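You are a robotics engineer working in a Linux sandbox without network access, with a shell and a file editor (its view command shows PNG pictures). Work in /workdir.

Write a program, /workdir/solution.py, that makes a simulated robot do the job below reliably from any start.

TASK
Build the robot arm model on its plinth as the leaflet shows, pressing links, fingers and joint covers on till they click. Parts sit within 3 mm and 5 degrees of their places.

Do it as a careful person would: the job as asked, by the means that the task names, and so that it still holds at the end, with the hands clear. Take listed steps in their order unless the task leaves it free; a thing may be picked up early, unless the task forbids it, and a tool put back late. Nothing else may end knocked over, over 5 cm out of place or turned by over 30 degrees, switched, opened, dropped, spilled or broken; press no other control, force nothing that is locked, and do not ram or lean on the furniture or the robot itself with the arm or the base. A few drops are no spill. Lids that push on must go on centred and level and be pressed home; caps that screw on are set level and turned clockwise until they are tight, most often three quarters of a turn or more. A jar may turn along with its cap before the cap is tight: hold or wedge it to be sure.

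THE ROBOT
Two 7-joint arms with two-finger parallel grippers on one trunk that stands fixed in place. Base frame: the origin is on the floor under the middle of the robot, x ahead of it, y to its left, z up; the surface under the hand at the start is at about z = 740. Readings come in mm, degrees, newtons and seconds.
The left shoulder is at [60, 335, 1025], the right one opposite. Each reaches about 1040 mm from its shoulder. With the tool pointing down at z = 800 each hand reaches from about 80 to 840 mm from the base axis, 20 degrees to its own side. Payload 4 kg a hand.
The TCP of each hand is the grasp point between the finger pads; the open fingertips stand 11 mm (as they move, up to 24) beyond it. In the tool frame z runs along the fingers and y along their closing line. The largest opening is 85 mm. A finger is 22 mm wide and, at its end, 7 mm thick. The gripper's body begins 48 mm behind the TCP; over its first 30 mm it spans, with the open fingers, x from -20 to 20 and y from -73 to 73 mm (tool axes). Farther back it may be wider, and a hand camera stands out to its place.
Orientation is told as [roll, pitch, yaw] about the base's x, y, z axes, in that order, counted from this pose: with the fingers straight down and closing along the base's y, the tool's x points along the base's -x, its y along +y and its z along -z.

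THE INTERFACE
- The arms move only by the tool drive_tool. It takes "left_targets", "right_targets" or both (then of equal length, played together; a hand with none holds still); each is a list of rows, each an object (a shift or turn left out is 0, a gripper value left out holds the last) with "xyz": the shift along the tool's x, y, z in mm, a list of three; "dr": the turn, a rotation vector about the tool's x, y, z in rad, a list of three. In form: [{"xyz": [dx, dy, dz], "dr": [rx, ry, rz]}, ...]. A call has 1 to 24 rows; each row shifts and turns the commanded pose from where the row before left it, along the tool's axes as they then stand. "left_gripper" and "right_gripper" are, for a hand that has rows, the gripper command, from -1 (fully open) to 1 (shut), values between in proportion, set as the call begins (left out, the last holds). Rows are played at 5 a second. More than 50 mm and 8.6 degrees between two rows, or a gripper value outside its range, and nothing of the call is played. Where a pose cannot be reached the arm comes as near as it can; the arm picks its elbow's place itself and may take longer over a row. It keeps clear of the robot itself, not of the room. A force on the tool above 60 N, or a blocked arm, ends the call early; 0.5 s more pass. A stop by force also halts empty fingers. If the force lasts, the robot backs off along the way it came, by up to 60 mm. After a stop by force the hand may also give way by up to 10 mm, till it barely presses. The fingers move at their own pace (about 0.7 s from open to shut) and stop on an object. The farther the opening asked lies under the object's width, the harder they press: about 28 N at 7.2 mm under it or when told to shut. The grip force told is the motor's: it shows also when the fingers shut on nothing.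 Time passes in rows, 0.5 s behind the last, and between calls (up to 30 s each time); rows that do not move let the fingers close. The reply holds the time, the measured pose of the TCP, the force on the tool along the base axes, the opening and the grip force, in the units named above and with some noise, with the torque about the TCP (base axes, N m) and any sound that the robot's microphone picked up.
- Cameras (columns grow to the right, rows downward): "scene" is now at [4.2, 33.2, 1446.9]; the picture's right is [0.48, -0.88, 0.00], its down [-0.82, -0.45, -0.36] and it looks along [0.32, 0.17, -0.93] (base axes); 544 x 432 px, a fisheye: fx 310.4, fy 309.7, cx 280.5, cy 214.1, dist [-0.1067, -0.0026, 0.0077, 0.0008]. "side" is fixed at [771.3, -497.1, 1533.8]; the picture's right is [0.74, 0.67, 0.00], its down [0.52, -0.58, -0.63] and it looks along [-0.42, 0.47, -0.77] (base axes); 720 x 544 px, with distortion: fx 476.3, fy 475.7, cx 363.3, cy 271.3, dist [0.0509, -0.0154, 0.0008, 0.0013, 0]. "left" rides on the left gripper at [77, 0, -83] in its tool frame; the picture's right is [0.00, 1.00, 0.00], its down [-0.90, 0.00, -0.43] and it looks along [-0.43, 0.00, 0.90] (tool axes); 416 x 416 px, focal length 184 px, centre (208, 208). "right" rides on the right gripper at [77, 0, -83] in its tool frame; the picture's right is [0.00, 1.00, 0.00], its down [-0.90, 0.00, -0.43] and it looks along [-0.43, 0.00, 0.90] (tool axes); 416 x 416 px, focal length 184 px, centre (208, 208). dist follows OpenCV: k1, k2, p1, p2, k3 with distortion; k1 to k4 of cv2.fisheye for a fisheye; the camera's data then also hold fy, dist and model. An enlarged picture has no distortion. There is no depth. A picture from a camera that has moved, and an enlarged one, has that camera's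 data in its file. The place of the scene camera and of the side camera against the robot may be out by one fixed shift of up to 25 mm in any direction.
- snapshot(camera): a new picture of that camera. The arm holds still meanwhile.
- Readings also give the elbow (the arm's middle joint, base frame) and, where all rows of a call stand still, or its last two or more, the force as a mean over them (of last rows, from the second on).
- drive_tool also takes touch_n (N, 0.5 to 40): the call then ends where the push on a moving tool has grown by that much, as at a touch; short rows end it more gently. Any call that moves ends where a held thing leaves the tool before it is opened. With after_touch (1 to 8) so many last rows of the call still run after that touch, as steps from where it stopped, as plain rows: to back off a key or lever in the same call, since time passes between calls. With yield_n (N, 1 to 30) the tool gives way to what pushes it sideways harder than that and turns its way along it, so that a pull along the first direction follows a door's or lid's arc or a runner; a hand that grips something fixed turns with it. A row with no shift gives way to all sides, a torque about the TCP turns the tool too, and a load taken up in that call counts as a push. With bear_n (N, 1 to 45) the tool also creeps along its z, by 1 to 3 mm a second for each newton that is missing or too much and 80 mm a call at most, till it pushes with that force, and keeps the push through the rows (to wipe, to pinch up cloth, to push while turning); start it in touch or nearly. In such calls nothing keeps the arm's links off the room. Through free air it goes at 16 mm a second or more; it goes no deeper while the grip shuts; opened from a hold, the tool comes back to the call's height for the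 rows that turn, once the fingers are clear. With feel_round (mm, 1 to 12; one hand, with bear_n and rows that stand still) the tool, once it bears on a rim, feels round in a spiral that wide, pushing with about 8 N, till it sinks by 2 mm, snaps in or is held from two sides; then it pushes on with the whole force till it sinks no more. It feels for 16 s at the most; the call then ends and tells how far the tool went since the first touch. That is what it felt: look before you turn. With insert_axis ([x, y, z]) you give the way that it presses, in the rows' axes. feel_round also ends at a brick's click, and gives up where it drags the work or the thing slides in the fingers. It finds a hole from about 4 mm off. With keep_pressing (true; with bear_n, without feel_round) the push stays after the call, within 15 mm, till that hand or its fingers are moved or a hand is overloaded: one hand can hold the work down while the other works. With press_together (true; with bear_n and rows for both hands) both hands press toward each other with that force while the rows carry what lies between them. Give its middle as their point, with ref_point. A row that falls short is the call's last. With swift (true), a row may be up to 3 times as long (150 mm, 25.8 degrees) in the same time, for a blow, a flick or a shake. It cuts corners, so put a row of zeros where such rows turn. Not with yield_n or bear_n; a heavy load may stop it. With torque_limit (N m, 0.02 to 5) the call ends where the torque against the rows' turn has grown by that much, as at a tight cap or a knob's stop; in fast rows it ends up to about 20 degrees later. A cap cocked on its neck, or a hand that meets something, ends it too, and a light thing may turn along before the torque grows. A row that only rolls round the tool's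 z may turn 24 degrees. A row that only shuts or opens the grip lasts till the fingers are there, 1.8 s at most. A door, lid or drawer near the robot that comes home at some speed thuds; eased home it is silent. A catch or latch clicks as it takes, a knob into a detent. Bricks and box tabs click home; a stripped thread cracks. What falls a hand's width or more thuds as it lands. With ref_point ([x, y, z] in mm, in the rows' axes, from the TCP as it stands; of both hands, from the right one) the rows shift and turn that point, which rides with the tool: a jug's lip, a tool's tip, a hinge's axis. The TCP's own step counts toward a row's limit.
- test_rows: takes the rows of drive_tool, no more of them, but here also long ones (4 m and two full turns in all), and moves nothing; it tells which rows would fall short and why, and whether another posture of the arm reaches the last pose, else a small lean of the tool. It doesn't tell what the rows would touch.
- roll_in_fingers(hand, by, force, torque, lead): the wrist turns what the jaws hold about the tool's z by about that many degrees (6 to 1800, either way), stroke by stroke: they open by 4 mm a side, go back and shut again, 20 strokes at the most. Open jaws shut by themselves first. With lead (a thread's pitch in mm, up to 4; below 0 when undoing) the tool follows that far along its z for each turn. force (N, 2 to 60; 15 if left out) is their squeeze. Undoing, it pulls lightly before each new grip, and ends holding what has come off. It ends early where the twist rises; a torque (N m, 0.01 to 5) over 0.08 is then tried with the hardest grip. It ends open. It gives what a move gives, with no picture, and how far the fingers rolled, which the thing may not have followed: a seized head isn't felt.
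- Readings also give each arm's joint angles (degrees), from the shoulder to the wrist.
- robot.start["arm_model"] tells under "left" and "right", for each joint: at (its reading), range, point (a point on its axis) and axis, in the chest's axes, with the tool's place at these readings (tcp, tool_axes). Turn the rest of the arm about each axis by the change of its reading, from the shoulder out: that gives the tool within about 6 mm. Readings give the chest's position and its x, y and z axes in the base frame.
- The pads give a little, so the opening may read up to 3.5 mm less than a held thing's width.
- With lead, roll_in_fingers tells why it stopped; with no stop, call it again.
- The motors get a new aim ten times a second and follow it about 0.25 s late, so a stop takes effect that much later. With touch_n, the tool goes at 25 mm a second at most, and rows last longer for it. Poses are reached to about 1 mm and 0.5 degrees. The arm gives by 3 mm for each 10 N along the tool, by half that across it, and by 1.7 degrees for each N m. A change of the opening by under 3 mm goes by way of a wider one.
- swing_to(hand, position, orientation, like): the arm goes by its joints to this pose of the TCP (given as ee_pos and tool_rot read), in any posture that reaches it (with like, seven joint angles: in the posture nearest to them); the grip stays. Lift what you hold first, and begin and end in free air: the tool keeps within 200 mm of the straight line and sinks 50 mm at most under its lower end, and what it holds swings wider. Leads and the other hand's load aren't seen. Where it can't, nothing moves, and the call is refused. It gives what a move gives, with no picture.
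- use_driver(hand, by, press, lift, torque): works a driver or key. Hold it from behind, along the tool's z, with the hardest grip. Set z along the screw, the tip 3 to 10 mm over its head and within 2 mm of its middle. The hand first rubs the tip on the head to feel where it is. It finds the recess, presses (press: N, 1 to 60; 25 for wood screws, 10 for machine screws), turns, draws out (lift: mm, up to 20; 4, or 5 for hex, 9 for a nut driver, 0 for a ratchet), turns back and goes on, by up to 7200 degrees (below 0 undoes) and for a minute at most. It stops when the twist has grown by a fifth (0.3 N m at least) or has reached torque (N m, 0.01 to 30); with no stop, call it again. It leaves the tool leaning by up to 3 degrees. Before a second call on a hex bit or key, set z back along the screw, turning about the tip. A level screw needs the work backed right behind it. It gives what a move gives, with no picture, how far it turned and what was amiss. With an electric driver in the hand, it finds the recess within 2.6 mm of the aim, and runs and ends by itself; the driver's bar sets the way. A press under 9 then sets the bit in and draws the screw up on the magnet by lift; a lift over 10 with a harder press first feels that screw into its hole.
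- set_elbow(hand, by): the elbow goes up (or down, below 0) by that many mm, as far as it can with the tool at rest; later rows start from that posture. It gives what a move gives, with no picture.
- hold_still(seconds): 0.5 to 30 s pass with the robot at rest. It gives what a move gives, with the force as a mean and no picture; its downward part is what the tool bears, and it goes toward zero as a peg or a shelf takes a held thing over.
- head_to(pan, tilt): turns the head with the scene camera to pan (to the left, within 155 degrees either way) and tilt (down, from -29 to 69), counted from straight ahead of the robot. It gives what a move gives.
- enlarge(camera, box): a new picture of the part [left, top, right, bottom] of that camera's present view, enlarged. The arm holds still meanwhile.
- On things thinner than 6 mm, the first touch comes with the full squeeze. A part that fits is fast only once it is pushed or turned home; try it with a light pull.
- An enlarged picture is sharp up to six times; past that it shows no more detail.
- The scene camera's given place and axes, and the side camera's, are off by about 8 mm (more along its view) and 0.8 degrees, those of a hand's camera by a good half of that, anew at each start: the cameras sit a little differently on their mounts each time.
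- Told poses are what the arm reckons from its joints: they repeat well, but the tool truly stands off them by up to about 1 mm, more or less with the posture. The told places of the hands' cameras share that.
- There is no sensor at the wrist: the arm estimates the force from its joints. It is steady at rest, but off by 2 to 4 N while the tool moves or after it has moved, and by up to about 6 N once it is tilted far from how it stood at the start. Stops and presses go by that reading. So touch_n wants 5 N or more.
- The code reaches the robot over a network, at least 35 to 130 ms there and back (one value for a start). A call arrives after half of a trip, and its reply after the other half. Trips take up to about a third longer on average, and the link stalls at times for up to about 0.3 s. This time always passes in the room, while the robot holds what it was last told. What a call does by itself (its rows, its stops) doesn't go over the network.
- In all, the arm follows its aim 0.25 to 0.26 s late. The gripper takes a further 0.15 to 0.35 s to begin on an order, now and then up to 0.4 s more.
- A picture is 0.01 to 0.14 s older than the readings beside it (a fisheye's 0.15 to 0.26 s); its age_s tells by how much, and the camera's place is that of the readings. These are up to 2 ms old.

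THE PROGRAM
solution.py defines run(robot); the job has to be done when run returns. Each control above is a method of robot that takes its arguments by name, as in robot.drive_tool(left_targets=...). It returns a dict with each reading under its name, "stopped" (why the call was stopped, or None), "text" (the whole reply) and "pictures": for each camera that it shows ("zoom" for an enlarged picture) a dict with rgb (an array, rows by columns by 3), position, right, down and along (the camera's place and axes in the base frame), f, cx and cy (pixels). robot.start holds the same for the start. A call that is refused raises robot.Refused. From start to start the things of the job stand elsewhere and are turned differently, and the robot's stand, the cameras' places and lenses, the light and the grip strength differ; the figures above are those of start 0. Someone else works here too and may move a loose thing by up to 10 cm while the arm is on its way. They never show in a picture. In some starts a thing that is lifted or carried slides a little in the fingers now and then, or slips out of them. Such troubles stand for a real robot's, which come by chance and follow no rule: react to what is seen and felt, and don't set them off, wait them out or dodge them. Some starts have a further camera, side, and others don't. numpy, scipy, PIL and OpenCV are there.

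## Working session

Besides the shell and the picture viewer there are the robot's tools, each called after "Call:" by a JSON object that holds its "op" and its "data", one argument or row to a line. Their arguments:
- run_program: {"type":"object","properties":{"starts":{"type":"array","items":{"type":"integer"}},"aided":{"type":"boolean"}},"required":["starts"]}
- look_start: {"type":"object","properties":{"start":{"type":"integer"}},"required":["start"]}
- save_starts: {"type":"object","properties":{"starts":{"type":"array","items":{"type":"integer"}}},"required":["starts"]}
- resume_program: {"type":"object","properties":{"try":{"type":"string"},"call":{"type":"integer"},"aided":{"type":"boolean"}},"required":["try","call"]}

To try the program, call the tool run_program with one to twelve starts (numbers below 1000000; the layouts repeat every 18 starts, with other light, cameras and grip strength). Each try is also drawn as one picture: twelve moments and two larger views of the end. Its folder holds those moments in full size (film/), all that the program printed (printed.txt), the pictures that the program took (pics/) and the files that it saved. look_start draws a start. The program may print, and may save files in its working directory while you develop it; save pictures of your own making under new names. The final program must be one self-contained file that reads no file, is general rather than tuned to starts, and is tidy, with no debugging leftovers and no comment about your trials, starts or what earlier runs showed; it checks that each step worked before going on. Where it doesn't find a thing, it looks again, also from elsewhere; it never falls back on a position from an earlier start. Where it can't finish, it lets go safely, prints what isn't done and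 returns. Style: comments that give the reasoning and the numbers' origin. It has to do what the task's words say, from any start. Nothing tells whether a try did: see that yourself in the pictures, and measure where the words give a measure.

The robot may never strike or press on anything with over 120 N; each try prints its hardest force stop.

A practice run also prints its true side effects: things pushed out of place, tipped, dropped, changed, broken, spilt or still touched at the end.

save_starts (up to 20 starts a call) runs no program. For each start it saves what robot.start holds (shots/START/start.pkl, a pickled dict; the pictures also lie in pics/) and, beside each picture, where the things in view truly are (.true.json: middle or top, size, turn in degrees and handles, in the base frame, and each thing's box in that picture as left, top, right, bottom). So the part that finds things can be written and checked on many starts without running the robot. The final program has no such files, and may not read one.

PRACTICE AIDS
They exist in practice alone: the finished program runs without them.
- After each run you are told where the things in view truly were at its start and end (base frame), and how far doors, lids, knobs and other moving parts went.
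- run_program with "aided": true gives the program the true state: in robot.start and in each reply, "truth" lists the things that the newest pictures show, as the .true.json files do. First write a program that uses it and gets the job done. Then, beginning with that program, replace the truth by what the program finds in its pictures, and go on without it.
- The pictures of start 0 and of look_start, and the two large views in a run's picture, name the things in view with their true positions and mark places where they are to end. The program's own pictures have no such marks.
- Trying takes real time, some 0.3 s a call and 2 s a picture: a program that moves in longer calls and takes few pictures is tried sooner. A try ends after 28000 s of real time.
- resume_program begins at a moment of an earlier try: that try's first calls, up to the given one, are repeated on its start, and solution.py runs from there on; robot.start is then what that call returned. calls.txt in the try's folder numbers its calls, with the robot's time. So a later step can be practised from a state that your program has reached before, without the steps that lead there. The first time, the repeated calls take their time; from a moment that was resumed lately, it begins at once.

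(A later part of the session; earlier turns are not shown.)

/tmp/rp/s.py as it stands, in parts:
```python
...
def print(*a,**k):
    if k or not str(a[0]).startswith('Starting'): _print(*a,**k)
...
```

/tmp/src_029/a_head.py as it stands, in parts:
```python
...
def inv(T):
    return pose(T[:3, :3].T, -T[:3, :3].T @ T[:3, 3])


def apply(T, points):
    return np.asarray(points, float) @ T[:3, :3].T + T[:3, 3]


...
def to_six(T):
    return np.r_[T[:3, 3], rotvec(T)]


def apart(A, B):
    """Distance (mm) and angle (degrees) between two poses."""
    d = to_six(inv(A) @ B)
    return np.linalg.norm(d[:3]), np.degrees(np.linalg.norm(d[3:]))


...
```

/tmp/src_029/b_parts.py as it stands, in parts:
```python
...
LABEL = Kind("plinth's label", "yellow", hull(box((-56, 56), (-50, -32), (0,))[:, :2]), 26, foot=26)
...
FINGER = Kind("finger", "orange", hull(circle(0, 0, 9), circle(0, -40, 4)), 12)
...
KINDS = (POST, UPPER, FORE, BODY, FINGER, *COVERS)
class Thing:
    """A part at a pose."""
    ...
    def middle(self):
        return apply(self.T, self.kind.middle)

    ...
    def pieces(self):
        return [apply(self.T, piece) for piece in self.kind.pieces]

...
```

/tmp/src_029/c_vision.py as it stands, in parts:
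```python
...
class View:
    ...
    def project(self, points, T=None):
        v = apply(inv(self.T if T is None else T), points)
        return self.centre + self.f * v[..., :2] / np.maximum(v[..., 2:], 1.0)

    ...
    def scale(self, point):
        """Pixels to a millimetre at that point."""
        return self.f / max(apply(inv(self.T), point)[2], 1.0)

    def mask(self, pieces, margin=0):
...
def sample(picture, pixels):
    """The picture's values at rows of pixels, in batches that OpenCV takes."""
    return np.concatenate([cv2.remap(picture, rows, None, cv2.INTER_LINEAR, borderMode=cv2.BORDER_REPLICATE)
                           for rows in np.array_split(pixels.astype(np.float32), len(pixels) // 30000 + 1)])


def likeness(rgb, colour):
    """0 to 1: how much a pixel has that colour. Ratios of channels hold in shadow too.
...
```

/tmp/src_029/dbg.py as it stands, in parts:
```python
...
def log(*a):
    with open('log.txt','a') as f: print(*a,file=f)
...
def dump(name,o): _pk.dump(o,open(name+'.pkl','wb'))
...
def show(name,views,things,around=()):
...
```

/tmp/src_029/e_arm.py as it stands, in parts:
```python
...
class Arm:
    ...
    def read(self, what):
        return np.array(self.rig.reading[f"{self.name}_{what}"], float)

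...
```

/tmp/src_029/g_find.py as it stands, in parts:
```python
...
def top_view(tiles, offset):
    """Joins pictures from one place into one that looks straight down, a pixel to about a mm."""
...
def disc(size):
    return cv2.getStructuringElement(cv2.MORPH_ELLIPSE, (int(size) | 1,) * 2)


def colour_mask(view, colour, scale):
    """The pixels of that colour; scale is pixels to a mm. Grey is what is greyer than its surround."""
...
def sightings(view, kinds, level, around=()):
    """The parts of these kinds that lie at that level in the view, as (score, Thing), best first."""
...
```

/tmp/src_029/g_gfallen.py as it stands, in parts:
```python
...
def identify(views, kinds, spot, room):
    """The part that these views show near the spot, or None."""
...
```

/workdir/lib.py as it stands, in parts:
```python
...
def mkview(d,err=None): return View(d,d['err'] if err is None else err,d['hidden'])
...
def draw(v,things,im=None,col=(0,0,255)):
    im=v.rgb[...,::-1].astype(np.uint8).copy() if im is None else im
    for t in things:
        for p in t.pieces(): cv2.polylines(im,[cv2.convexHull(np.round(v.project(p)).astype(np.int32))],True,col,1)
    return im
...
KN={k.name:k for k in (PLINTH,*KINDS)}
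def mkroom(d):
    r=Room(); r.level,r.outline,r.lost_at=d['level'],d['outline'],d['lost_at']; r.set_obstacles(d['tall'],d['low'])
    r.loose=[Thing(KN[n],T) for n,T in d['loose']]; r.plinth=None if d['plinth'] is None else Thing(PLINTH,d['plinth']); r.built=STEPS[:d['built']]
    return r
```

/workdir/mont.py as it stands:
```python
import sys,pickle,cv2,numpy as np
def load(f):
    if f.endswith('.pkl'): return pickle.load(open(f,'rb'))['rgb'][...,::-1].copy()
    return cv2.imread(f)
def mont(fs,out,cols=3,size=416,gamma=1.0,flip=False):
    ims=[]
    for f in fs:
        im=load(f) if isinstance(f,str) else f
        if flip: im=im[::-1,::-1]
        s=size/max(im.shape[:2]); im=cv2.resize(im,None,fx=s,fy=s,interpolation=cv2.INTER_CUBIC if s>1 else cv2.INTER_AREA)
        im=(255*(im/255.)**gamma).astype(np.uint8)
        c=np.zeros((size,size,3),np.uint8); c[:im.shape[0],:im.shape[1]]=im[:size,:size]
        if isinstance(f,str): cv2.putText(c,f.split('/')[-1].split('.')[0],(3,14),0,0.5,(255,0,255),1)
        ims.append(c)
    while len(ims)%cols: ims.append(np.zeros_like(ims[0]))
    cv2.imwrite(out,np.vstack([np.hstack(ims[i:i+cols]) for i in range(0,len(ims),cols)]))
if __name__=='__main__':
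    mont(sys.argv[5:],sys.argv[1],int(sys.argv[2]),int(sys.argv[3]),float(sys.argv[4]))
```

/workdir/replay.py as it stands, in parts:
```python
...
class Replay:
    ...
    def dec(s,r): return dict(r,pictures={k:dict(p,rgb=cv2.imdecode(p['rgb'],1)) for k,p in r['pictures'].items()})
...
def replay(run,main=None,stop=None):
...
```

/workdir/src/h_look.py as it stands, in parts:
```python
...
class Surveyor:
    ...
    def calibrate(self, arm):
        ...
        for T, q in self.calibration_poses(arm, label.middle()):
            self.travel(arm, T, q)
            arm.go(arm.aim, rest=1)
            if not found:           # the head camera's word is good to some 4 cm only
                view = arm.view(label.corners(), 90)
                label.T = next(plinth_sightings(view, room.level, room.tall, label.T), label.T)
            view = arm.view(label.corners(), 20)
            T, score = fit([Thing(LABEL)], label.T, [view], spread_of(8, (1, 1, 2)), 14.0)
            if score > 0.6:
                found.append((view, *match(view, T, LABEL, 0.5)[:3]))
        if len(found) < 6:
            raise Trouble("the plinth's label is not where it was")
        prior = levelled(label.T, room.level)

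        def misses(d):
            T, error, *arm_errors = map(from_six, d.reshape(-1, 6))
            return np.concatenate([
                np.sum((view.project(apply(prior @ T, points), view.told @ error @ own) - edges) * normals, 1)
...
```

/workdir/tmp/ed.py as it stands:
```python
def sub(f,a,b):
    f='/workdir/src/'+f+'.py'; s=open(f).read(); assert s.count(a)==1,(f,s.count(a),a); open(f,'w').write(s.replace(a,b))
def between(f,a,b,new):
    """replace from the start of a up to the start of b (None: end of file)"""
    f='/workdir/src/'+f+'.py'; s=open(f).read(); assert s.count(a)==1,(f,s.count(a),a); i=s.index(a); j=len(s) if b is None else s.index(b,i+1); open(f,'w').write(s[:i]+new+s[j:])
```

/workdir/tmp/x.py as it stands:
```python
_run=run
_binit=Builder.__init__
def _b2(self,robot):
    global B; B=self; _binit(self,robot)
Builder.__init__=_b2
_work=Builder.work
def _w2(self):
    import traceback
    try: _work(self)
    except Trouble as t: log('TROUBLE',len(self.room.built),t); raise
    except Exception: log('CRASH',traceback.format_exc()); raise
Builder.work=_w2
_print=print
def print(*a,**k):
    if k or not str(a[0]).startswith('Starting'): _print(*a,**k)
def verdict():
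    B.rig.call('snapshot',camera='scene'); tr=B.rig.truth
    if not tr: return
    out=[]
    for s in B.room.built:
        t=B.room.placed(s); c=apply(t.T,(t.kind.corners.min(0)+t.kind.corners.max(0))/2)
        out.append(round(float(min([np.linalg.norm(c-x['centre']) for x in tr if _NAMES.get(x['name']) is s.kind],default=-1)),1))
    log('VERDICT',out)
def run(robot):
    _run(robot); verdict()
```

```bash
cd /workdir; a=$(ls runs/029_start42/*load*.jpg | tail -2); b=$(ls runs/029_start44/*load*.jpg | tail -2); python3 mont.py tmp/m.png 4 330 1 runs/029_start41/v021_load_388.jpg runs/029_start41/v022_load_392.jpg $(ls runs/029_start42/*load*.jpg | sed -n 9,10p) $a $b runs/029_start41/v048_model_917.jpg runs/029_start41/v049_home_918.jpg runs/029_start41/v052_home_921.jpg runs/029_start41/v028_load_628.jpg; sed -n 356,400p runs/029_start41/log.txt | cut -c1-150
```

```text
LOOK finger 22 [287.01 -28.08 745.8 ] -128.8 moved 4.3 
   #375 620.5 drive l 4  [298.3, -37.1, 781.8] [0.0, 0.0, 141.0] F [-0.4, -1.9, -0.3] w 34.3 0.1 q [32, 46, -38, 106, 41, 42, -54]  
   #376 622.0 drive l 2 {'touch_n': 9} [297.8, -37.2, 765.7] [0.0, 0.0, 140.9] F [-0.4, -2.1, 1.1] w 34.3 0.0 q [33, 47, -36, 107, 42, 40, -55]  
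   #377 623.1 drive l 1 {'left_gripper': 1.0} [297.9, -37.2, 765.9] [0.0, 0.0, 140.9] F [-0.3, -1.4, 1.4] w 18.2 26.7 q [33, 47, -36, 107, 42, 40, -55
   #378 624.5 drive l 4  [298.3, -36.7, 810.9] [0.0, 0.0, 140.9] F [-1.7, -0.5, 0.1] w 18.2 7.2 q [31, 43, -40, 106, 37, 46, -51]  
ROUTE 8 [(287.0, -28.0, 791.0, 82), (315.0, 21.0, 791.0, 110), (344.0, 68.0, 791.0, 138), (373.0, 114.0, 791.0, 167), (403.0, 158.0, 791.0, 196), (398
   #379 627.0 swing l 0  [322.9, 9.2, 810.9] [0.0, 0.1, 123.0] F [-1.3, -2.6, 0.8] w 18.2 26.8 q [24, 40, -40, 110, 37, 43, -28]  
   #380 629.0 swing l 0  [347.3, 54.3, 810.6] [-0.1, 0.2, 104.9] F [-1.3, -1.6, -1.0] w 18.2 26.6 q [17, 39, -39, 113, 37, 41, -4]  
   #381 631.0 swing l 0  [372.1, 99.8, 810.4] [0.0, -0.3, 86.3] F [0.2, -0.6, 0.3] w 18.2 26.9 q [9, 38, -39, 115, 38, 40, 21]  
   #382 633.1 swing l 0  [397.3, 144.6, 810.1] [-0.1, 0.1, 68.5] F [0.2, -1.6, 0.4] w 18.2 26.6 q [1, 38, -39, 116, 38, 40, 47]  
   #383 635.5 swing l 0  [400.9, 126.1, 830.0] [13.5, 22.4, 69.5] F [-0.9, -2.5, 1.8] w 18.2 26.7 q [-13, 49, -46, 100, 12, 55, 80]  
   #384 637.1 swing l 0  [404.0, 107.2, 848.8] [18.4, 47.4, 77.2] F [-1.7, -1.1, 2.6] w 18.2 26.8 q [-26, 61, -52, 97, -2, 58, 97]  
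   #385 638.9 swing l 0  [407.2, 88.0, 867.7] [19.5, 71.8, 90.3] F [-2.7, -2.5, 3.4] w 18.2 26.8 q [-38, 75, -56, 104, -17, 49, 117]  
   #386 640.9 swing l 0  [409.6, 69.1, 887.3] [-177.4, 87.9, -87.3] F [-0.2, -2.8, -0.4] w 18.2 27.3 q [-51, 97, -63, 118, -29, 28, 142]  
   #387 641.9 drive l 2  [409.7, 69.0, 887.1] [-176.9, 88.0, -86.8] F [-1.8, -2.5, -0.1] w 18.2 27.3 q [-51, 97, -63, 118, -29, 28, 142]  
LOAD finger 0.18 [-0.58 -0.86 -0.65] [ 0.03  0.2  -0.  ] 
   #391 644.0 drive l 6  [513.2, 69.9, 888.8] [-176.4, 88.0, -86.4] F [-1.8, -1.8, 2.4] w 18.2 27.1 q [-43, 94, -64, 99, -29, 41, 134]  
LOAD finger 0.13 [-0.47 -0.2  -0.5 ] [ 0.01  0.12 -0.01] 
TROUBLE 4 the inner finger cannot be made out in the fingers
   #395 647.2 drive l 2 {'touch_n': 15} [513.1, 129.1, 885.4] [-176.1, 88.0, -86.0] F [-2.2, -3.2, 1.1] w 18.2 26.9 q [-48, 91, -61, 97, -27, 49, 132]
ROUTE 4 [(513.0, 109.0, 872.0, 299), (521.0, 118.0, 847.0, 290), (533.0, 130.0, 825.0, 278), (550.0, 142.0, 806.0, 266), (570.0, 150.0, 791.0, 257)]
   #396 650.0 swing l 0  [527.7, 131.1, 866.1] [27.4, 69.5, 101.4] F [0.4, -3.6, 1.6] w 18.2 26.4 q [-35, 79, -57, 79, -12, 66, 105]  
   #397 651.8 swing l 0  [541.8, 132.3, 847.5] [24.6, 44.2, 91.0] F [-2.6, -1.4, 0.2] w 18.2 27.2 q [-22, 70, -52, 68, 3, 75, 86]  
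   #398 653.4 swing l 0  [556.3, 134.3, 828.9] [16.6, 19.3, 86.4] F [-2.3, -1.1, 0.0] w 18.2 26.9 q [-11, 62, -48, 69, 19, 73, 68]  
   #399 655.7 swing l 0  [569.7, 135.2, 810.7] [-0.1, 0.0, 89.6] F [-1.3, -0.6, 0.0] w 18.2 26.7 q [-3, 55, -46, 82, 43, 61, 39]  
   #400 657.5 drive l 3 {'touch_n': 9} [570.3, 135.0, 793.3] [-0.1, 0.1, 89.7] F [-0.7, -1.3, -0.7] w 18.2 27.2 q [-3, 56, -45, 83, 43, 59, 38] stoppe
   #401 658.7 drive l 1 {'left_gripper': 0.2} [570.3, 136.0, 793.2] [-0.1, 0.1, 89.7] F [-0.5, 0.0, 0.1] w 34.3 0.1 q [-3, 56, -45, 83, 43, 59, 38]  
   #402 660.1 drive l 4  [570.6, 136.0, 863.6] [-0.1, 0.2, 89.7] F [-0.7, -1.4, 0.3] w 34.3 0.0 q [-4, 51, -48, 79, 39, 66, 42]  
LOOK finger 22 [570.68 146.32 745.8 ] -177.6 moved 3.4 
   #404 662.6 swing l 0  [528.7, 346.2, 979.2] [-0.3, -0.5, 89.7] F [-0.7, -2.6, -0.4] w 34.3 0.1 q [-30, 32, -46, 86, 24, 72, 72]  
   #405 664.8 swing l 0  [409.6, 465.0, 1060.2] [0.0, 0.0, 90.1] F [-1.3, -0.5, 0.9] w 34.3 0.1 q [-56, 14, -44, 92, 10, 78, 101]  
STEP inner finger
   #412 666.8 drive l 1 {'left_gripper': 0.2} [410.0, 464.7, 1059.9] [0.1, 0.0, 90.1] F [-1.7, -1.4, 1.2] w 34.3 0.0 q [-56, 14, -44, 92, 10, 78, 101]
   #413 669.3 swing l 0  [532.9, 346.7, 966.7] [0.0, -0.3, 91.4] F [-0.3, -0.9, -0.4] w 34.3 0.0 q [-28, 33, -43, 86, 24, 70, 70]  
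   #414 671.6 swing l 0  [571.0, 131.8, 835.7] [0.2, -0.1, 92.5] F [-2.8, -1.1, 1.0] w 34.3 0.1 q [-1, 52, -43, 80, 37, 62, 40]  
LOOK finger 22 [571.03 146.62 745.8 ] -177.6 moved 0.5 
   #416 673.2 drive l 4  [570.9, 132.1, 781.4] [0.2, 0.0, 92.5] F [-1.2, -1.1, -1.0] w 34.3 0.0 q [0, 56, -41, 82, 41, 57, 37]  
   #417 674.4 drive l 3  [572.0, 132.0, 781.8] [0.1, 0.0, 92.5] F [-0.9, -1.2, 0.5] w 34.3 0.0 q [0, 56, -41, 82, 41, 57, 37]  
   #418 675.8 drive l 2 {'touch_n': 9} [571.4, 131.9, 765.6] [0.2, 0.0, 92.5] F [-1.6, -2.1, 0.8] w 34.3 0.0 q [0, 58, -40, 83, 41, 55, 36]  
   #419 677.0 drive l 1 {'left_gripper': 1.0} [571.4, 131.9, 765.7] [0.2, 0.0, 92.5] F [-1.1, -1.0, -0.3] w 18.2 26.5 q [0, 58, -40, 83, 41, 55, 36]  
   #420 678.3 drive l 4  [571.6, 132.6, 811.1] [0.2, 0.0, 92.5] F [-0.4, -2.0, 1.0] w 18.2 27.1 q [-1, 54, -42, 81, 38, 60, 39]  
ROUTE 4 [(571.0, 147.0, 792.0, 260), (526.0, 123.0, 807.0, 285), (482.0, 97.0, 827.0, 276), (444.0, 70.0, 849.0, 238), (410.0, 49.0, 873.0, 204)]
   #421 680.9 swing l 0  [531.2, 116.2, 830.5] [17.7, 22.2, 85.9] F [0.5, -1.5, 1.4] w 18.2 27.2 q [-11, 60, -46, 73, 14, 70, 70]  
   #422 682.7 swing l 0  [490.6, 100.9, 849.0] [25.2, 49.6, 90.6] F [-0.5, -2.2, 1.4] w 17.5 0.0 q [-24, 68, -52, 80, -3, 66, 91]  
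   #423 683.9 swing l 0  [482.3, 97.8, 847.4] [25.2, 53.8, 91.4] F [-1.8, -2.0, 1.0] w 0.0 20.0 q [-26, 70, -53, 83, -5, 63, 94] stopped (left hand): 
```

View /workdir/tmp/m.png

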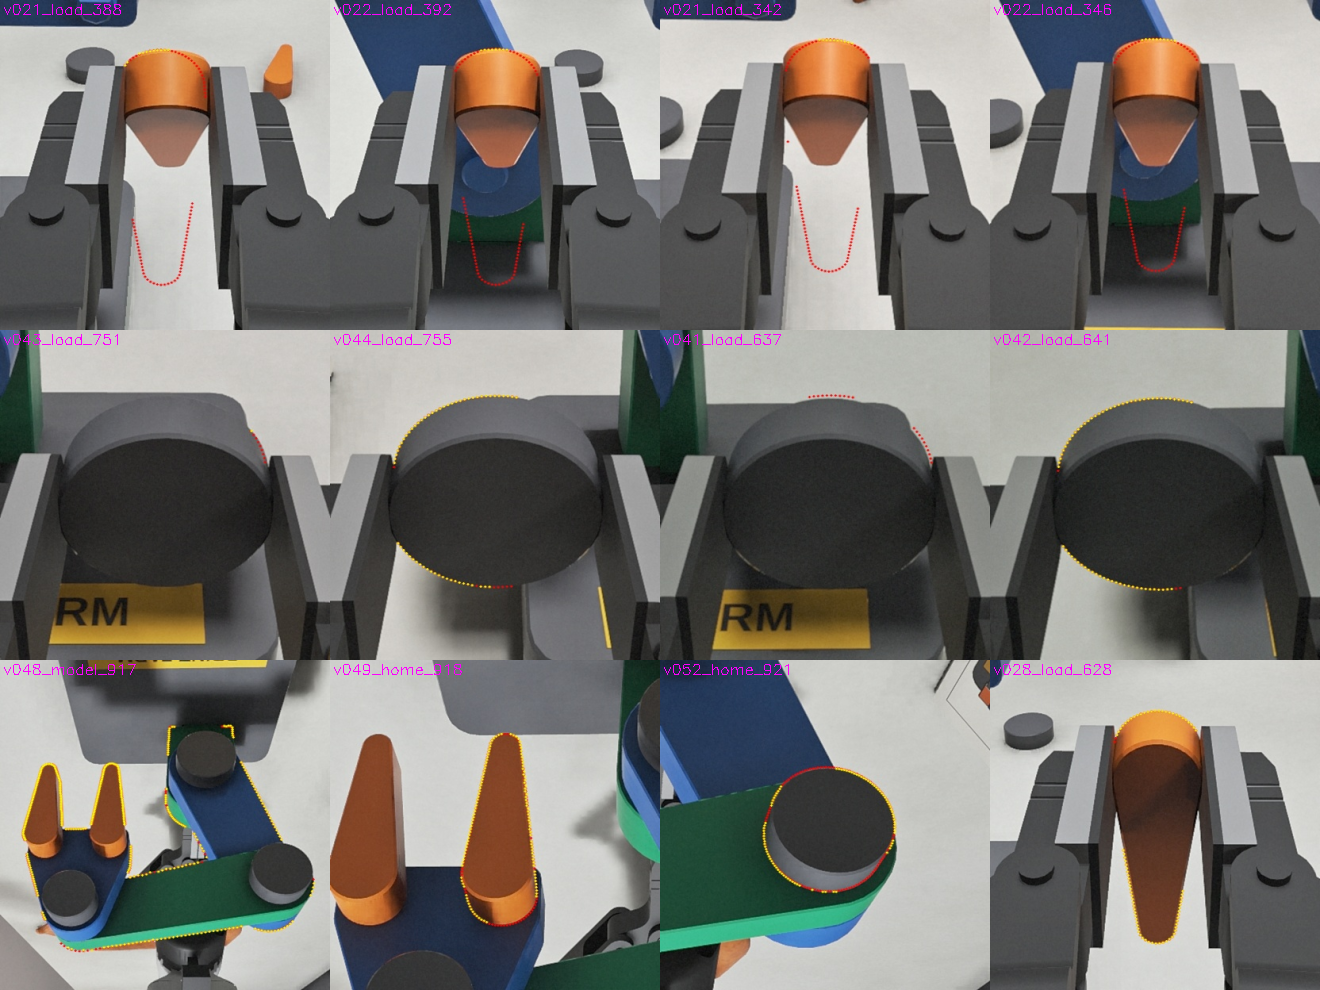

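```bash
cd /workdir; sed -n 52,78p runs/029_start38/log.txt | grep drive | cut -c1-100; ls runs/029_start38/pics | grep png | sed -n 14,36p | tr '\n' ' '; python3 mont.py tmp/m.png 6 220 1 $(ls runs/029_start38/pics/*zoom*.png | sed -n 16,24p) $(ls runs/029_start45/pics/*zoom*.png | sed -n 7,15p)
```

```text
   #77 148.4 drive l 2  [419.0, -239.8, 873.4] [0.1, 0.6, 120.2] F [-0.8, 0.0, -0.8] w 85.3 0.0 q [4
   #81 150.9 drive l 2  [522.2, -158.9, 904.5] [0.1, 0.5, 120.0] F [-1.1, 0.5, -1.1] w 85.3 0.1 q [3
   #85 153.8 drive l 2  [367.5, -150.9, 1053.8] [0.2, 0.3, 120.1] F [-0.2, -0.3, -0.5] w 85.3 0.0 q 
   #88 156.4 drive l 2  [297.2, -289.1, 904.5] [0.0, 0.5, 120.0] F [-0.4, -0.1, -0.8] w 85.3 0.1 q [
   #91 161.1 drive l 2  [478.3, -191.3, 868.4] [0.0, -26.7, -150.0] F [-2.1, 2.0, 0.3] w 85.3 0.1 q 
   #96 171.5 drive l 2  [347.3, -267.7, 868.0] [0.0, -26.4, 29.9] F [0.3, -1.0, -2.3] w 85.3 0.1 q [
   #101 183.8 drive l 2  [368.7, -254.9, 882.9] [0.1, 33.5, -149.9] F [1.5, -0.4, -2.2] w 85.3 0.0 q
   #107 200.3 drive l 2  [375.0, -164.2, 868.6] [0.1, -26.7, -59.9] F [-0.6, 0.1, 0.0] w 85.3 0.1 q 
030_left.png 042_right.png 044_right.png 046_right.png 048_right.png 057_zoom.png 058_zoom.png 061_zoom.png 065_zoom.png 068_zoom.png 073_zoom.png 078_zoom.png 082_zoom.png 087_zoom.png 098_zoom.png 099_zoom.png 102_zoom.png 103_zoom.png 106_zoom.png 110_zoom.png 113_zoom.png 119_zoom.png 125_zoom.png 
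```

View /workdir/tmp/m.png

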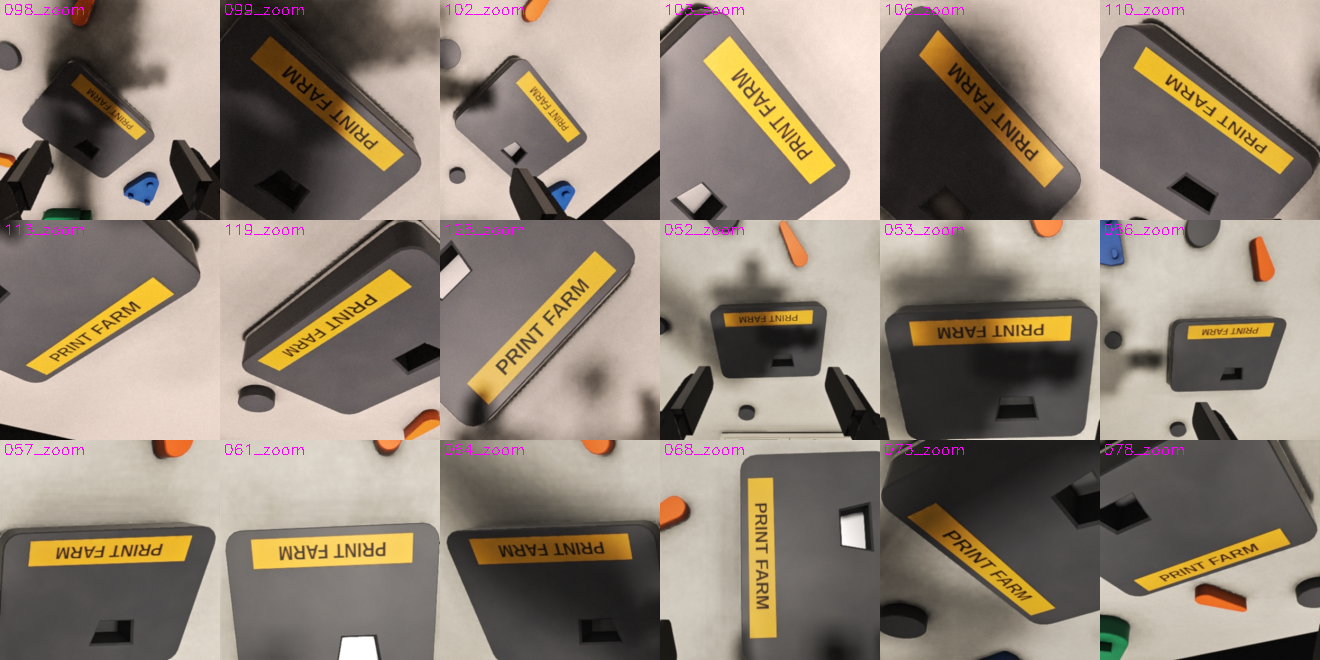

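```bash
cd /workdir; cat replay.py; cat lib.py | head -40
```

```text
"""replay.py RUN [main.py]: runs src offline on a run's recorded replies, till the calls differ."""
import sys,pickle,os,cv2,numpy as np,glob
class End(BaseException): pass
class Replay:
    class Refused(Exception): pass
    def __init__(s,run,stop=None):
        s.recs=[]; s.stop=stop
        with open(run+'/rec.pkl','rb') as f:
            while True:
                try: s.recs.append(pickle.load(f))
                except EOFError: break
        s.start=s.dec(s.recs[0][2]); s.k=0
    def dec(s,r): return dict(r,pictures={k:dict(p,rgb=cv2.imdecode(p['rgb'],1)) for k,p in r['pictures'].items()})
    def __getattr__(s,name):
        def f(**a):
            s.k+=1
            if s.k>=len(s.recs) or s.recs[s.k][0]!=name or s.k==s.stop: raise End('call %d: %s vs %s'%(s.k,name,s.recs[s.k][0] if s.k<len(s.recs) else 'end'))
            r=s.recs[s.k][2]
            if isinstance(r,str): raise s.Refused(r)
            return s.dec(r)
        return f
def replay(run,main=None,stop=None):
    R=Replay(os.path.abspath(run),stop)
    src=''.join(open(f).read() for f in sorted(glob.glob('/workdir/src/[a-y]_*.py')))+open('/workdir/src/dbg.py').read()+open(main or '/workdir/tmp/x.py').read()
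    os.system('rm -rf /tmp/rp; mkdir -p /tmp/rp'); os.chdir('/tmp/rp'); open('s.py','w').write(src)
    g={'__name__':'s'}; exec(compile(src,'/tmp/rp/s.py','exec'),g); g['_rec']=lambda *a:None
    fr={}
    try: g['run'](R)
    except End as e:
        print('END',e); tb=e.__traceback__
        while tb: fr[tb.tb_frame.f_code.co_name]=dict(tb.tb_frame.f_locals); tb=tb.tb_next
    os.chdir('/workdir'); return g,fr
if __name__=='__main__': replay(*sys.argv[1:])
import glob
exec(''.join(open(f).read() for f in sorted(glob.glob('/workdir/src/[a-y]_*.py'))))
import pickle,time
from mont import mont
np.set_printoptions(precision=2,suppress=True,linewidth=170)
def mkview(d,err=None): return View(d,d['err'] if err is None else err,d['hidden'])
def overlay(v,T,k,around=(),reach=0.6):
    im=(255*(v.rgb[...,::-1]/255)**.7).astype(np.uint8).copy(); S=2
    im=cv2.resize(im,None,fx=S,fy=S,interpolation=cv2.INTER_CUBIC)
    pts,_=rim_points(v,T,k,around)
    for u in v.project(apply(T,pts)): cv2.circle(im,tuple(np.round((u*S+.5)*16).astype(int).tolist()),24,(0,0,255),-1,cv2.LINE_AA,4)
    p,n,e,_=match(v,T,k,reach,around)
    if len(p):
      r=np.sum((v.project(apply(T,p))-e)*n,1)
      for u,x in zip(e,r): cv2.circle(im,tuple(np.round((u*S+.5)*16).astype(int).tolist()),20,(0,255,255) if abs(x)<1 else (255,0,255),-1,cv2.LINE_AA,4)
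    return im
NAMES={"model plinth":PLINTH,"shoulder post":POST,"upper arm link":UPPER,"forearm link":FORE,"gripper body":BODY,"gripper finger":FINGER,"large joint cover":LARGE,"medium joint cover":MEDIUM,"small joint cover":SMALL}
def truth_things(truth):
    return [Thing(NAMES[t['name']],shift(t['centre'][0],t['centre'][1],740)@turn(Z,t['yaw'])@shift(-NAMES[t['name']].middle*(1,1,0))) for t in truth if t['name'] in NAMES]
def draw(v,things,im=None,col=(0,0,255)):
    im=v.rgb[...,::-1].astype(np.uint8).copy() if im is None else im
    for t in things:
        for p in t.pieces(): cv2.polylines(im,[cv2.convexHull(np.round(v.project(p)).astype(np.int32))],True,col,1)
    return im
import json
def loadpic(f):
    f=f[:-4] if f.endswith('.png') else f
    d=json.load(open(f+'.json')); d['rgb']=cv2.imread(f+'.png')[...,::-1].copy(); return d
def log(*a): print(*a)
def check(*a): return ''
def show(*a): pass
def examined(*a): pass
KN={k.name:k for k in (PLINTH,*KINDS)}
def mkroom(d):
    r=Room(); r.level,r.outline,r.lost_at=d['level'],d['outline'],d['lost_at']; r.set_obstacles(d['tall'],d['low'])
    r.loose=[Thing(KN[n],T) for n,T in d['loose']]; r.plinth=None if d['plinth'] is None else Thing(PLINTH,d['plinth']); r.built=STEPS[:d['built']]
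    return r
```

```bash
cd /workdir; cat > tmp/e13.py <<'EOF'
from ed import *
sub('h_look','''            if score > 0.6:
                found.append((view, *match''','''            log('LABEL', round(score, 2), to_six(inv(label.T) @ T)[:3]); show('label', [view], [Thing(LABEL, T)])  #DEV
            if score > 0.6:
                found.append((view, *match''')
EOF
cd tmp; python3 e13.py; cd ..; export OMP_NUM_THREADS=1; for n in 38 45; do python3 -c "
from replay import *
replay('runs/029_start$n',stop=115)"; grep "^LABEL\|^CAL" /tmp/rp/log.txt | cut -c1-80; mkdir -p /tmp/l$n; cp /tmp/rp/*label* /tmp/l$n/; done; ls /tmp/l38 | grep jpg | tr '\n' ' '
```

```text
END call 115: enlarge vs enlarge
LABEL 0.89 [-0.24  0.23  0.84]
LABEL 1.0 [ 0.83 -0.25 -1.23]
LABEL 1.0 [ 1.53 -0.69 -1.62]
LABEL 0.99 [ 0.19  0.19 -0.22]
LABEL 1.0 [-6.51 -1.32 -1.29]
LABEL 1.0 [-5.28 -2.27  0.39]
LABEL 1.0 [-5.81  2.81  1.84]
LABEL 0.78 [-7.2   4.61 -1.22]
CAL right 8 [ 0.81 -2.59 -0.48] [0.29 0.33 0.09] level 740.02 miss [0.17 0.37] o
LABEL 0.54 [ 3.94 -1.12 -2.76]
LABEL 1.0 [-0.47 -0.71 -3.08]
LABEL 0.43 [ 0.52 -1.41 -1.79]
LABEL 1.0 [-1.7  -0.56 -1.49]
LABEL 1.0 [-4.95  3.7  -4.3 ]
LABEL 1.0 [-5.97 -2.28 -3.73]
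LABEL 0.98 [-3.19  5.04  0.08]
LABEL 1.0 [-8.18  1.25 -3.92]
CAL left 6 [ 0.84  1.95 -0.54] [-0.54  0.23  0.1 ] level 739.6 miss [0.18 0.3 ] 
END call 115: swing_to vs swing_to
LABEL 0.6 [-0.21  0.45  1.32]
LABEL 1.0 [ 1.52 -0.43  2.27]
LABEL 1.0 [-0.7  -0.03 -0.37]
LABEL 0.35 [-0.62 -1.67  1.19]
LABEL 1.0 [ 4.76 -5.96 -3.26]
LABEL 0.94 [ 1.02 -6.3   1.46]
LABEL 1.0 [-1.76 -6.67  0.89]
LABEL 0.88 [-0.61 -9.71 -2.66]
CAL right 6 [ 1.13 -4.21  0.85] [ 0.15 -0.14 -0.36] level 739.98 miss [0.15 0.32
LABEL 0.96 [-0.08  0.09  0.02]
LABEL 1.0 [ 0.76  0.56 -0.09]
LABEL 1.0 [0.53 1.92 1.7 ]
LABEL 1.0 [-1.02  0.4   1.4 ]
LABEL 1.0 [-2.76 -2.43 -1.91]
LABEL 0.94 [-1.55  2.8   0.69]
LABEL 1.0 [-5.24  1.51 -2.57]
LABEL 0.95 [-4.62  3.02  0.56]
CAL left 8 [-1.1   1.52  0.67] [-0.36  0.29  0.34] level 739.87 miss [0.09 0.31]
v001_label_46.jpg v002_label_49.jpg v003_label_52.jpg v004_label_55.jpg v005_label_59.jpg v006_label_63.jpg v007_label_66.jpg v008_label_70.jpg v009_label_79.jpg v010_label_83.jpg v011_label_86.jpg v012_label_89.jpg v013_label_92.jpg v014_label_97.jpg v015_label_102.jpg v016_label_108.jpg 
```

```bash
cd /workdir; python3 mont.py tmp/m.png 4 330 1 /tmp/l38/v009*.jpg /tmp/l38/v011*.jpg /tmp/l45/v001*.jpg /tmp/l45/v004*.jpg; python3 - <<'EOF'
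from lib import *
for f in ('/tmp/l38/v009','/tmp/l38/v011','/tmp/l45/v001','/tmp/l45/v004'):
    d=pickle.load(open(glob.glob(f+'*.pkl')[0],'rb')); v=mkview(d['views'][0]); T=d['things'][0][1]
    P=apply(T,[(x,-33.5,26) for x in (-50,-25,0,25,50)]); Q=apply(T,[(x,-29,26) for x in (-50,-25,0,25,50)])
    a,b=(sample(v.rgb,v.project(p)[None])[0] for p in (P,Q))
    print(f,a.round().tolist(),likeness(a,'yellow'),likeness(b,'yellow'))
EOF
```

```text
/tmp/l38/v009 [[237.0, 192.0, 61.0], [225.0, 176.0, 55.0], [95.0, 57.0, 10.0], [104.0, 59.0, 11.0], [92.0, 54.0, 8.0]] [1.   1.   0.59 0.18 0.59] [0. 0. 0. 0. 0.]
/tmp/l38/v011 [[218.0, 161.0, 68.0], [180.0, 119.0, 44.0], [109.0, 68.0, 18.0], [111.0, 65.0, 14.0], [191.0, 126.0, 32.0]] [0.7  0.28 0.43 0.3  0.64] [0. 0. 0. 0. 0.]
/tmp/l45/v001 [[244.0, 193.0, 49.0], [226.0, 167.0, 42.0], [142.0, 90.0, 22.0], [137.0, 86.0, 22.0], [181.0, 120.0, 32.0]] [1.   1.   0.53 0.44 0.67] [0. 0. 0. 0. 0.]
/tmp/l45/v004 [[170.0, 113.0, 30.0], [125.0, 78.0, 19.0], [122.0, 77.0, 17.0], [125.0, 79.0, 18.0], [158.0, 101.0, 21.0]] [0.69 0.48 0.63 0.63 0.7 ] [0. 0. 0. 0. 0.]
```

View /workdir/tmp/m.png

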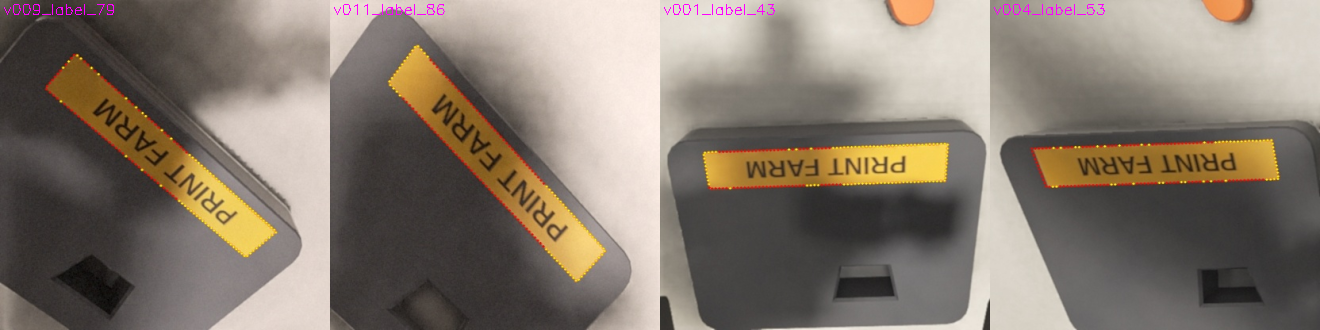

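```bash
cd /workdir; cat > tmp/col.py <<'EOF'
import sys; sys.path.insert(0,'/workdir')
from lib import *
D={'label':[],'finger':[]}
for r in sorted(glob.glob('runs/029_*')+glob.glob('runs/023_*')+glob.glob('runs/022_*')):
    for f in sorted(glob.glob(r+'/v*.pkl')):
        d=pickle.load(open(f,'rb'))
        for name,T in d['things']:
            if name=="plinth's label" or (name=='finger' and 'model' not in f):
                for vd in d['views']:
                    v=mkview(vd); t=Thing(KN.get(name,LABEL),T); s=v.scale(t.middle())
                    m=cv2.erode(v.mask(t.pieces()),disc(2*s))>v.mask([*v.hidden,*([] if name=='finger' else d['around'])],4)
                    px=cv2.GaussianBlur(v.rgb,(0,0),1)[m][::23]
                    px=px[(px[:,0]-px[:,2])>0.45*px[:,0]]
                    D['finger' if name=='finger' else 'label'].append(px)
pickle.dump(D,open('/tmp/col.pkl','wb'))
for k,v in D.items():
    P=np.vstack(v); h=(P[:,1]-P[:,2])/(P[:,0]-P[:,2]); print(k,len(P))
    for lo in range(40,256,30):
        m=(P[:,0]>=lo)&(P[:,0]<lo+30)
        if m.sum()>20: print('  r',lo,m.sum(),'hue',np.percentile(h[m],(0.5,3,20,50,80,97,99.5)))
EOF
python3 tmp/col.py
```

```text
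label 20363
  r 40 404 hue [0.53 0.56 0.6  0.64 0.68 0.75 0.86]
  r 70 906 hue [0.55 0.58 0.62 0.67 0.72 0.8  0.87]
  r 100 984 hue [0.57 0.61 0.65 0.7  0.74 0.83 0.93]
  r 130 935 hue [0.62 0.65 0.69 0.73 0.77 0.84 0.88]
  r 160 1226 hue [0.65 0.68 0.72 0.76 0.78 0.83 0.87]
  r 190 3591 hue [0.7  0.72 0.77 0.8  0.82 0.86 0.92]
  r 220 9756 hue [0.73 0.75 0.77 0.8  0.83 0.86 0.91]
  r 250 2561 hue [0.75 0.76 0.81 0.86 0.91 0.93 0.94]
finger 146369
  r 40 45425 hue [0.21 0.23 0.25 0.27 0.29 0.31 0.32]
  r 70 25380 hue [0.23 0.24 0.26 0.27 0.28 0.3  0.31]
  r 100 30989 hue [0.24 0.24 0.26 0.27 0.28 0.3  0.32]
  r 130 7287 hue [0.24 0.25 0.25 0.27 0.28 0.32 0.37]
  r 160 2505 hue [0.25 0.27 0.3  0.32 0.34 0.38 0.4 ]
  r 190 6171 hue [0.28 0.3  0.34 0.37 0.41 0.49 0.55]
  r 220 9701 hue [0.32 0.35 0.39 0.44 0.48 0.52 0.55]
  r 250 4125 hue [0.38 0.4  0.46 0.51 0.55 0.61 0.63]
```

```bash
cd /workdir; cat > tmp/e14.py <<'EOF'
from ed import *
between('c_vision','''    r, g, b = np.moveaxis(rgb, -1, 0)''','''

def rim_points''','''    r, g, b = np.moveaxis(rgb, -1, 0)
    value = rgb.max(-1) + 10
    if colour == "grey":
        return (2 * np.clip(np.log((b + 10) / (r + 10)), -0.25, 0.15) - np.log(value)
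                - 4 * np.maximum(np.ptp(rgb, axis=-1) / value - 0.17, 0))
    if colour == "green":
        lead = g - np.maximum(r, 0.8 * b + 0.2 * r)
    elif colour == "blue":
        lead = b - np.maximum(r, 0.7 * g + 0.3 * r)
    else:
        # Orange and yellow both look yellower the brighter they are; this line runs between them.
        yellower = 2 * (g - b - (0.38 + 0.3 * (r / 255) ** 3) * (r - b))
        lead = (np.minimum(np.minimum(r, g) - b, value / 6 + yellower) if colour == "yellow" else
                np.minimum(0.6 * np.minimum(r - b, 2 * (r - g)), value / 6 - yellower))
    return np.clip((lead / (value + 2) - 0.08) / 0.17, 0, 1)
''')
EOF
cd tmp; python3 e14.py; cd ..; export OMP_NUM_THREADS=1; cat > tmp/rp.sh <<'EOF'
#!/bin/bash
# rp.sh RUN : replay into its own dir /tmp/rp_RUN
python3 - <<PY
import re
s=open('/workdir/replay.py').read().replace('/tmp/rp','/tmp/rp_$1').split("if __name__")[0]; exec(s); replay('/workdir/runs/$1')
PY
EOF
chmod +x tmp/rp.sh; (for n in 38 41; do tmp/rp.sh 029_start$n; done) & (for n in 45 42; do tmp/rp.sh 029_start$n; done); wait; for n in 38 45 41 42; do echo == $n; grep "^LABEL" /tmp/rp_029_start$n/log.txt | awk '{printf "%s ",$2}'; echo; for d in runs/029_start$n /tmp/rp_029_start$n; do grep "^LOAD finger\|^MODEL" $d/log.txt | awk '{printf "%s ",$3}'; echo; done; done
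```

```text
END call 47: swing_to vs enlarge
END call 83: swing_to vs enlarge
The model is built.
END call 851: drive_tool vs swing_to
== 38
0.99 1.0 1.0 1.0 1.0 1.0 1.0 1.0 1.0 1.0 
1.0 0.97 0.83 0.62 0.76 0.7 0.87 0.69 0.99 0.97 0.88 0.85 0.99 0.9 0.94 0.83 0.87 0.86 0.89 0.81 0.84 0.82 0.81 

== 45
1.0 1.0 
1.0 0.97 0.95 0.68 0.92 0.87 0.96 0.85 0.98 1.0 0.95 0.9 0.99 0.99 0.9 0.9 0.99 0.88 0.95 0.95 0.91 0.94 0.96 

== 41
1.0 1.0 1.0 1.0 1.0 1.0 1.0 1.0 1.0 1.0 1.0 1.0 1.0 1.0 1.0 1.0 
1.0 0.96 0.88 0.79 0.87 0.77 0.88 0.83 0.18 0.13 1.0 0.99 0.97 0.95 0.97 0.89 0.96 0.9 0.86 0.88 0.93 0.9 0.87 0.86 0.93 
1.0 0.96 0.88 0.78 0.87 0.77 0.88 0.84 0.18 0.13 1.0 0.99 0.97 0.95 0.97 0.82 0.96 0.89 0.86 0.88 0.93 0.89 
== 42
1.0 1.0 1.0 1.0 1.0 1.0 1.0 1.0 1.0 1.0 1.0 1.0 1.0 1.0 1.0 1.0 
1.0 0.98 0.97 0.68 0.93 0.78 0.96 0.79 0.16 0.15 1.0 0.95 0.95 0.91 1.0 0.96 0.95 0.85 0.96 0.88 0.94 0.88 0.83 0.88 0.92 
1.0 0.98 0.97 0.68 0.92 0.78 0.96 0.8 0.16 0.18 1.0 0.94 0.95 0.91 1.0 0.99 0.95 0.84 0.96 0.88 0.94 0.88 0.83 0.89 0.92 
```

```bash
cd /workdir; cat > tmp/v2.py <<'EOF'
import sys; sys.path.insert(0,'/workdir')
from replay import *
import lib
from lib import View,top_view,sightings,plinth_sightings,KINDS,LABEL,FINGER,identify,mkroom,mkview,KN,apart
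lib.log=lambda *a:None
runs=sorted(glob.glob('runs/029_*')+glob.glob('runs/023_*')+glob.glob('runs/022_*'))[int(sys.argv[1])::2]
for r in runs:
    R=Replay(r); tiles=[R.dec(x[2])['pictures']['zoom'] for x in R.recs if x[0]=='enlarge' and x[1]['camera']=='scene'][:12]
    out=[]
    for k in (0,6):
        top=top_view(tiles[k:k+6],np.zeros(3))
        out.append(([round(float(s),2) for s,_ in sightings(top,[LABEL],740)],[round(float(s),2) for s,_ in sightings(top,[FINGER],740)]))
    ex=[]
    for f in sorted(glob.glob(r+'/ex*.pkl')):
        d=pickle.load(open(f,'rb'))
        if d['kinds']==['finger']:
            t=identify([mkview(v) for v in d['views']],[FINGER],d['spot'],mkroom(d['room']))
            ex.append((bool(d['found']),bool(t),t and d['found'] and np.round(apart(t.T,d['found'][1]),1).tolist()))
    print(r,out,ex,flush=True)
EOF
export OMP_NUM_THREADS=1; python3 tmp/v2.py 0 > /tmp/fa.txt 2>&1 & python3 tmp/v2.py 1 > /tmp/fb.txt 2>&1; wait; sort /tmp/fa.txt /tmp/fb.txt | cut -c6-220
```

```text
022_start10 [([0.85], [0.97, 0.94]), ([0.87], [0.96, 0.95])] []
022_start11 [([0.85], [0.82, 0.79]), ([0.85], [0.83, 0.82])] [(True, True, [0.0, 0.0])]
022_start12 [([0.86], [0.91, 0.9]), ([0.84], [0.93, 0.91])] []
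022_start13 [([0.87], [0.97, 0.95]), ([0.87], [0.97, 0.97])] []
022_start14 [([0.83], [0.58, 0.5, 0.33]), ([0.85], [0.58, 0.49, 0.33])] []
022_start15 [([0.81, 0.64], [0.47, 0.42, 0.36, 0.34]), ([0.81, 0.65], [0.5, 0.44, 0.38, 0.31])] []
022_start16 [([0.76], [0.96, 0.89]), ([0.75], [0.96, 0.9])] []
022_start17 [([0.89], [0.92, 0.91]), ([0.89], [0.92, 0.91])] []
022_start3 [([0.89], [0.97, 0.95]), ([0.89], [0.97, 0.96])] []
023_start12 [([0.86], [0.95, 0.91]), ([0.85], [0.94, 0.91])] []
023_start18 [([0.89], [0.94, 0.91]), ([0.89], [0.93, 0.88])] [(True, True, [0.0, 0.0]), (True, True, [0.0, 0.0]), (True, True, [0.0, 0.0]), (True, True, [0.0, 0.0]), (True, True, [0.0, 0.1])]
023_start19 [([0.84], [0.97, 0.88]), ([0.84], [0.97, 0.89])] [(True, True, [0.0, 0.1])]
023_start25 [([0.88], [0.97, 0.97]), ([0.88], [0.98, 0.97])] [(True, True, [0.0, 0.0])]
023_start29 [([0.85], [0.8, 0.75, 0.39, 0.35]), ([0.86], [0.8, 0.75, 0.39])] []
023_start3 [([0.82], [0.99, 0.93]), ([0.82], [0.96, 0.93])] []
029_start38 [([0.89], [0.93, 0.93]), ([0.87, 0.49], [0.92, 0.92])] []
029_start40 [([0.88], [0.97, 0.95]), ([0.86], [0.97, 0.94])] []
029_start41 [([0.85], [0.8, 0.78]), ([0.85], [0.8, 0.77])] [(True, True, [0.0, 0.0]), (True, True, [0.0, 0.0]), (True, True, [0.0, 0.0])]
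029_start42 [([0.87, 0.34], [0.99, 0.96]), ([0.89, 0.32], [0.96, 0.96])] []
029_start44 [([0.84], [0.94, 0.71]), ([0.8], [0.93, 0.71])] []
029_start45 [([0.74], [0.96, 0.92]), ([0.73], [0.97, 0.92])] []
029_start46 [([0.74], [0.98, 0.97]), ([0.79], [0.99, 0.97])] []
029_start49 [([0.85], [0.8, 0.77]), ([0.86], [0.81, 0.7])] []
029_start50 [([0.91], [0.89, 0.85]), ([0.91], [0.89, 0.87])] []
029_start51 [([0.87], [0.97, 0.97]), ([0.87], [0.96, 0.95])] [(True, True, [0.0, 0.1])]
029_start52 [([0.88], [0.91, 0.85]), ([0.88], [0.94, 0.83])] []
029_start53 [([0.87], [0.98, 0.96]), ([0.87], [0.98, 0.96])] []
```

```bash
cd /workdir; cat > tmp/v3.py <<'EOF'
import sys; sys.path.insert(0,'/workdir')
from replay import *
import lib
from lib import *
ims=[]
for r in sys.argv[1:]:
    R=Replay('runs/'+r); tiles=[R.dec(x[2])['pictures']['zoom'] for x in R.recs if x[0]=='enlarge' and x[1]['camera']=='scene'][:6]
    top=top_view(tiles,np.zeros(3)); S=sightings(top,[LABEL],740)+sightings(top,[FINGER],740)
    print(r,[(t.kind.name[:4],round(float(s),2),t.middle()[:2].round().tolist()) for s,t in S])
    im=top.rgb[...,::-1].astype(np.uint8).copy(); m=im.copy()
    m[colour_mask(top,'orange',1.03)>0]=(255,0,255); m[colour_mask(top,'yellow',1.03)>0]=(255,255,0)
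    ims+=[im[100:900,200:1100],draw(top,[t for _,t in S],m,(0,0,0))[100:900,200:1100]]
mont(ims,'tmp/m.png',2,660)
EOF
python3 tmp/v3.py 022_start14 022_start15; grep SURVEY runs/022_start1[45]/log.txt | cut -c1-330
```

```text
022_start14 [('plin', 0.83, [490.0, -141.0]), ('fing', 0.58, [566.0, -332.0]), ('fing', 0.5, [499.0, -407.0]), ('fing', 0.33, [863.0, -347.0])]
022_start15 [('plin', 0.81, [365.0, -102.0]), ('plin', 0.64, [1041.0, 89.0]), ('fing', 0.47, [627.0, -50.0]), ('fing', 0.42, [592.0, 67.0]), ('fing', 0.36, [861.0, -244.0]), ('fing', 0.34, [865.0, -211.0])]
runs/022_start14/log.txt:SURVEY [('medium', 334.0, -310.0), ('small ', 444.0, -302.0), ('large ', 637.0, -319.0), ('finger', 566.0, -332.0), ('should', 484.0, 42.0), ('grippe', 612.0, 31.0), ('finger', 499.0, -407.0), ('upper ', 325.0, 204.0), ('forear', 591.0, 154.0)] MISSING [] 1 1
runs/022_start14/log.txt:SURVEY [('grippe', 612.0, 31.0), ('upper ', 319.0, 207.0), ('forear', 591.0, 160.0), ('finger', 496.0, -418.0), ('finger', 565.0, -341.0), ('should', 484.0, 43.0), ('large ', 639.0, -327.0), ('medium', 328.0, -318.0), ('small ', 440.0, -310.0)] MISSING [] 1 1
runs/022_start15/log.txt:SURVEY [('medium', 368.0, 8.0), ('large ', 310.0, 41.0), ('small ', 447.0, -289.0), ('upper ', 350.0, 156.0), ('finger', 627.0, -50.0), ('finger', 592.0, 67.0), ('forear', 564.0, 229.0), ('should', 479.0, 64.0)] MISSING ['gripper body'] 1 1
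runs/022_start15/log.txt:SURVEY [('finger', 606.0, 52.0), ('should', 489.0, 47.0), ('finger', 640.0, -70.0), ('forear', 574.0, 223.0), ('grippe', 544.0, -142.0), ('large ', 312.0, 25.0), ('medium', 372.0, -10.0), ('small ', 454.0, -317.0), ('upper ', 351.0, 142.0)] MISSING [] 1 1
```

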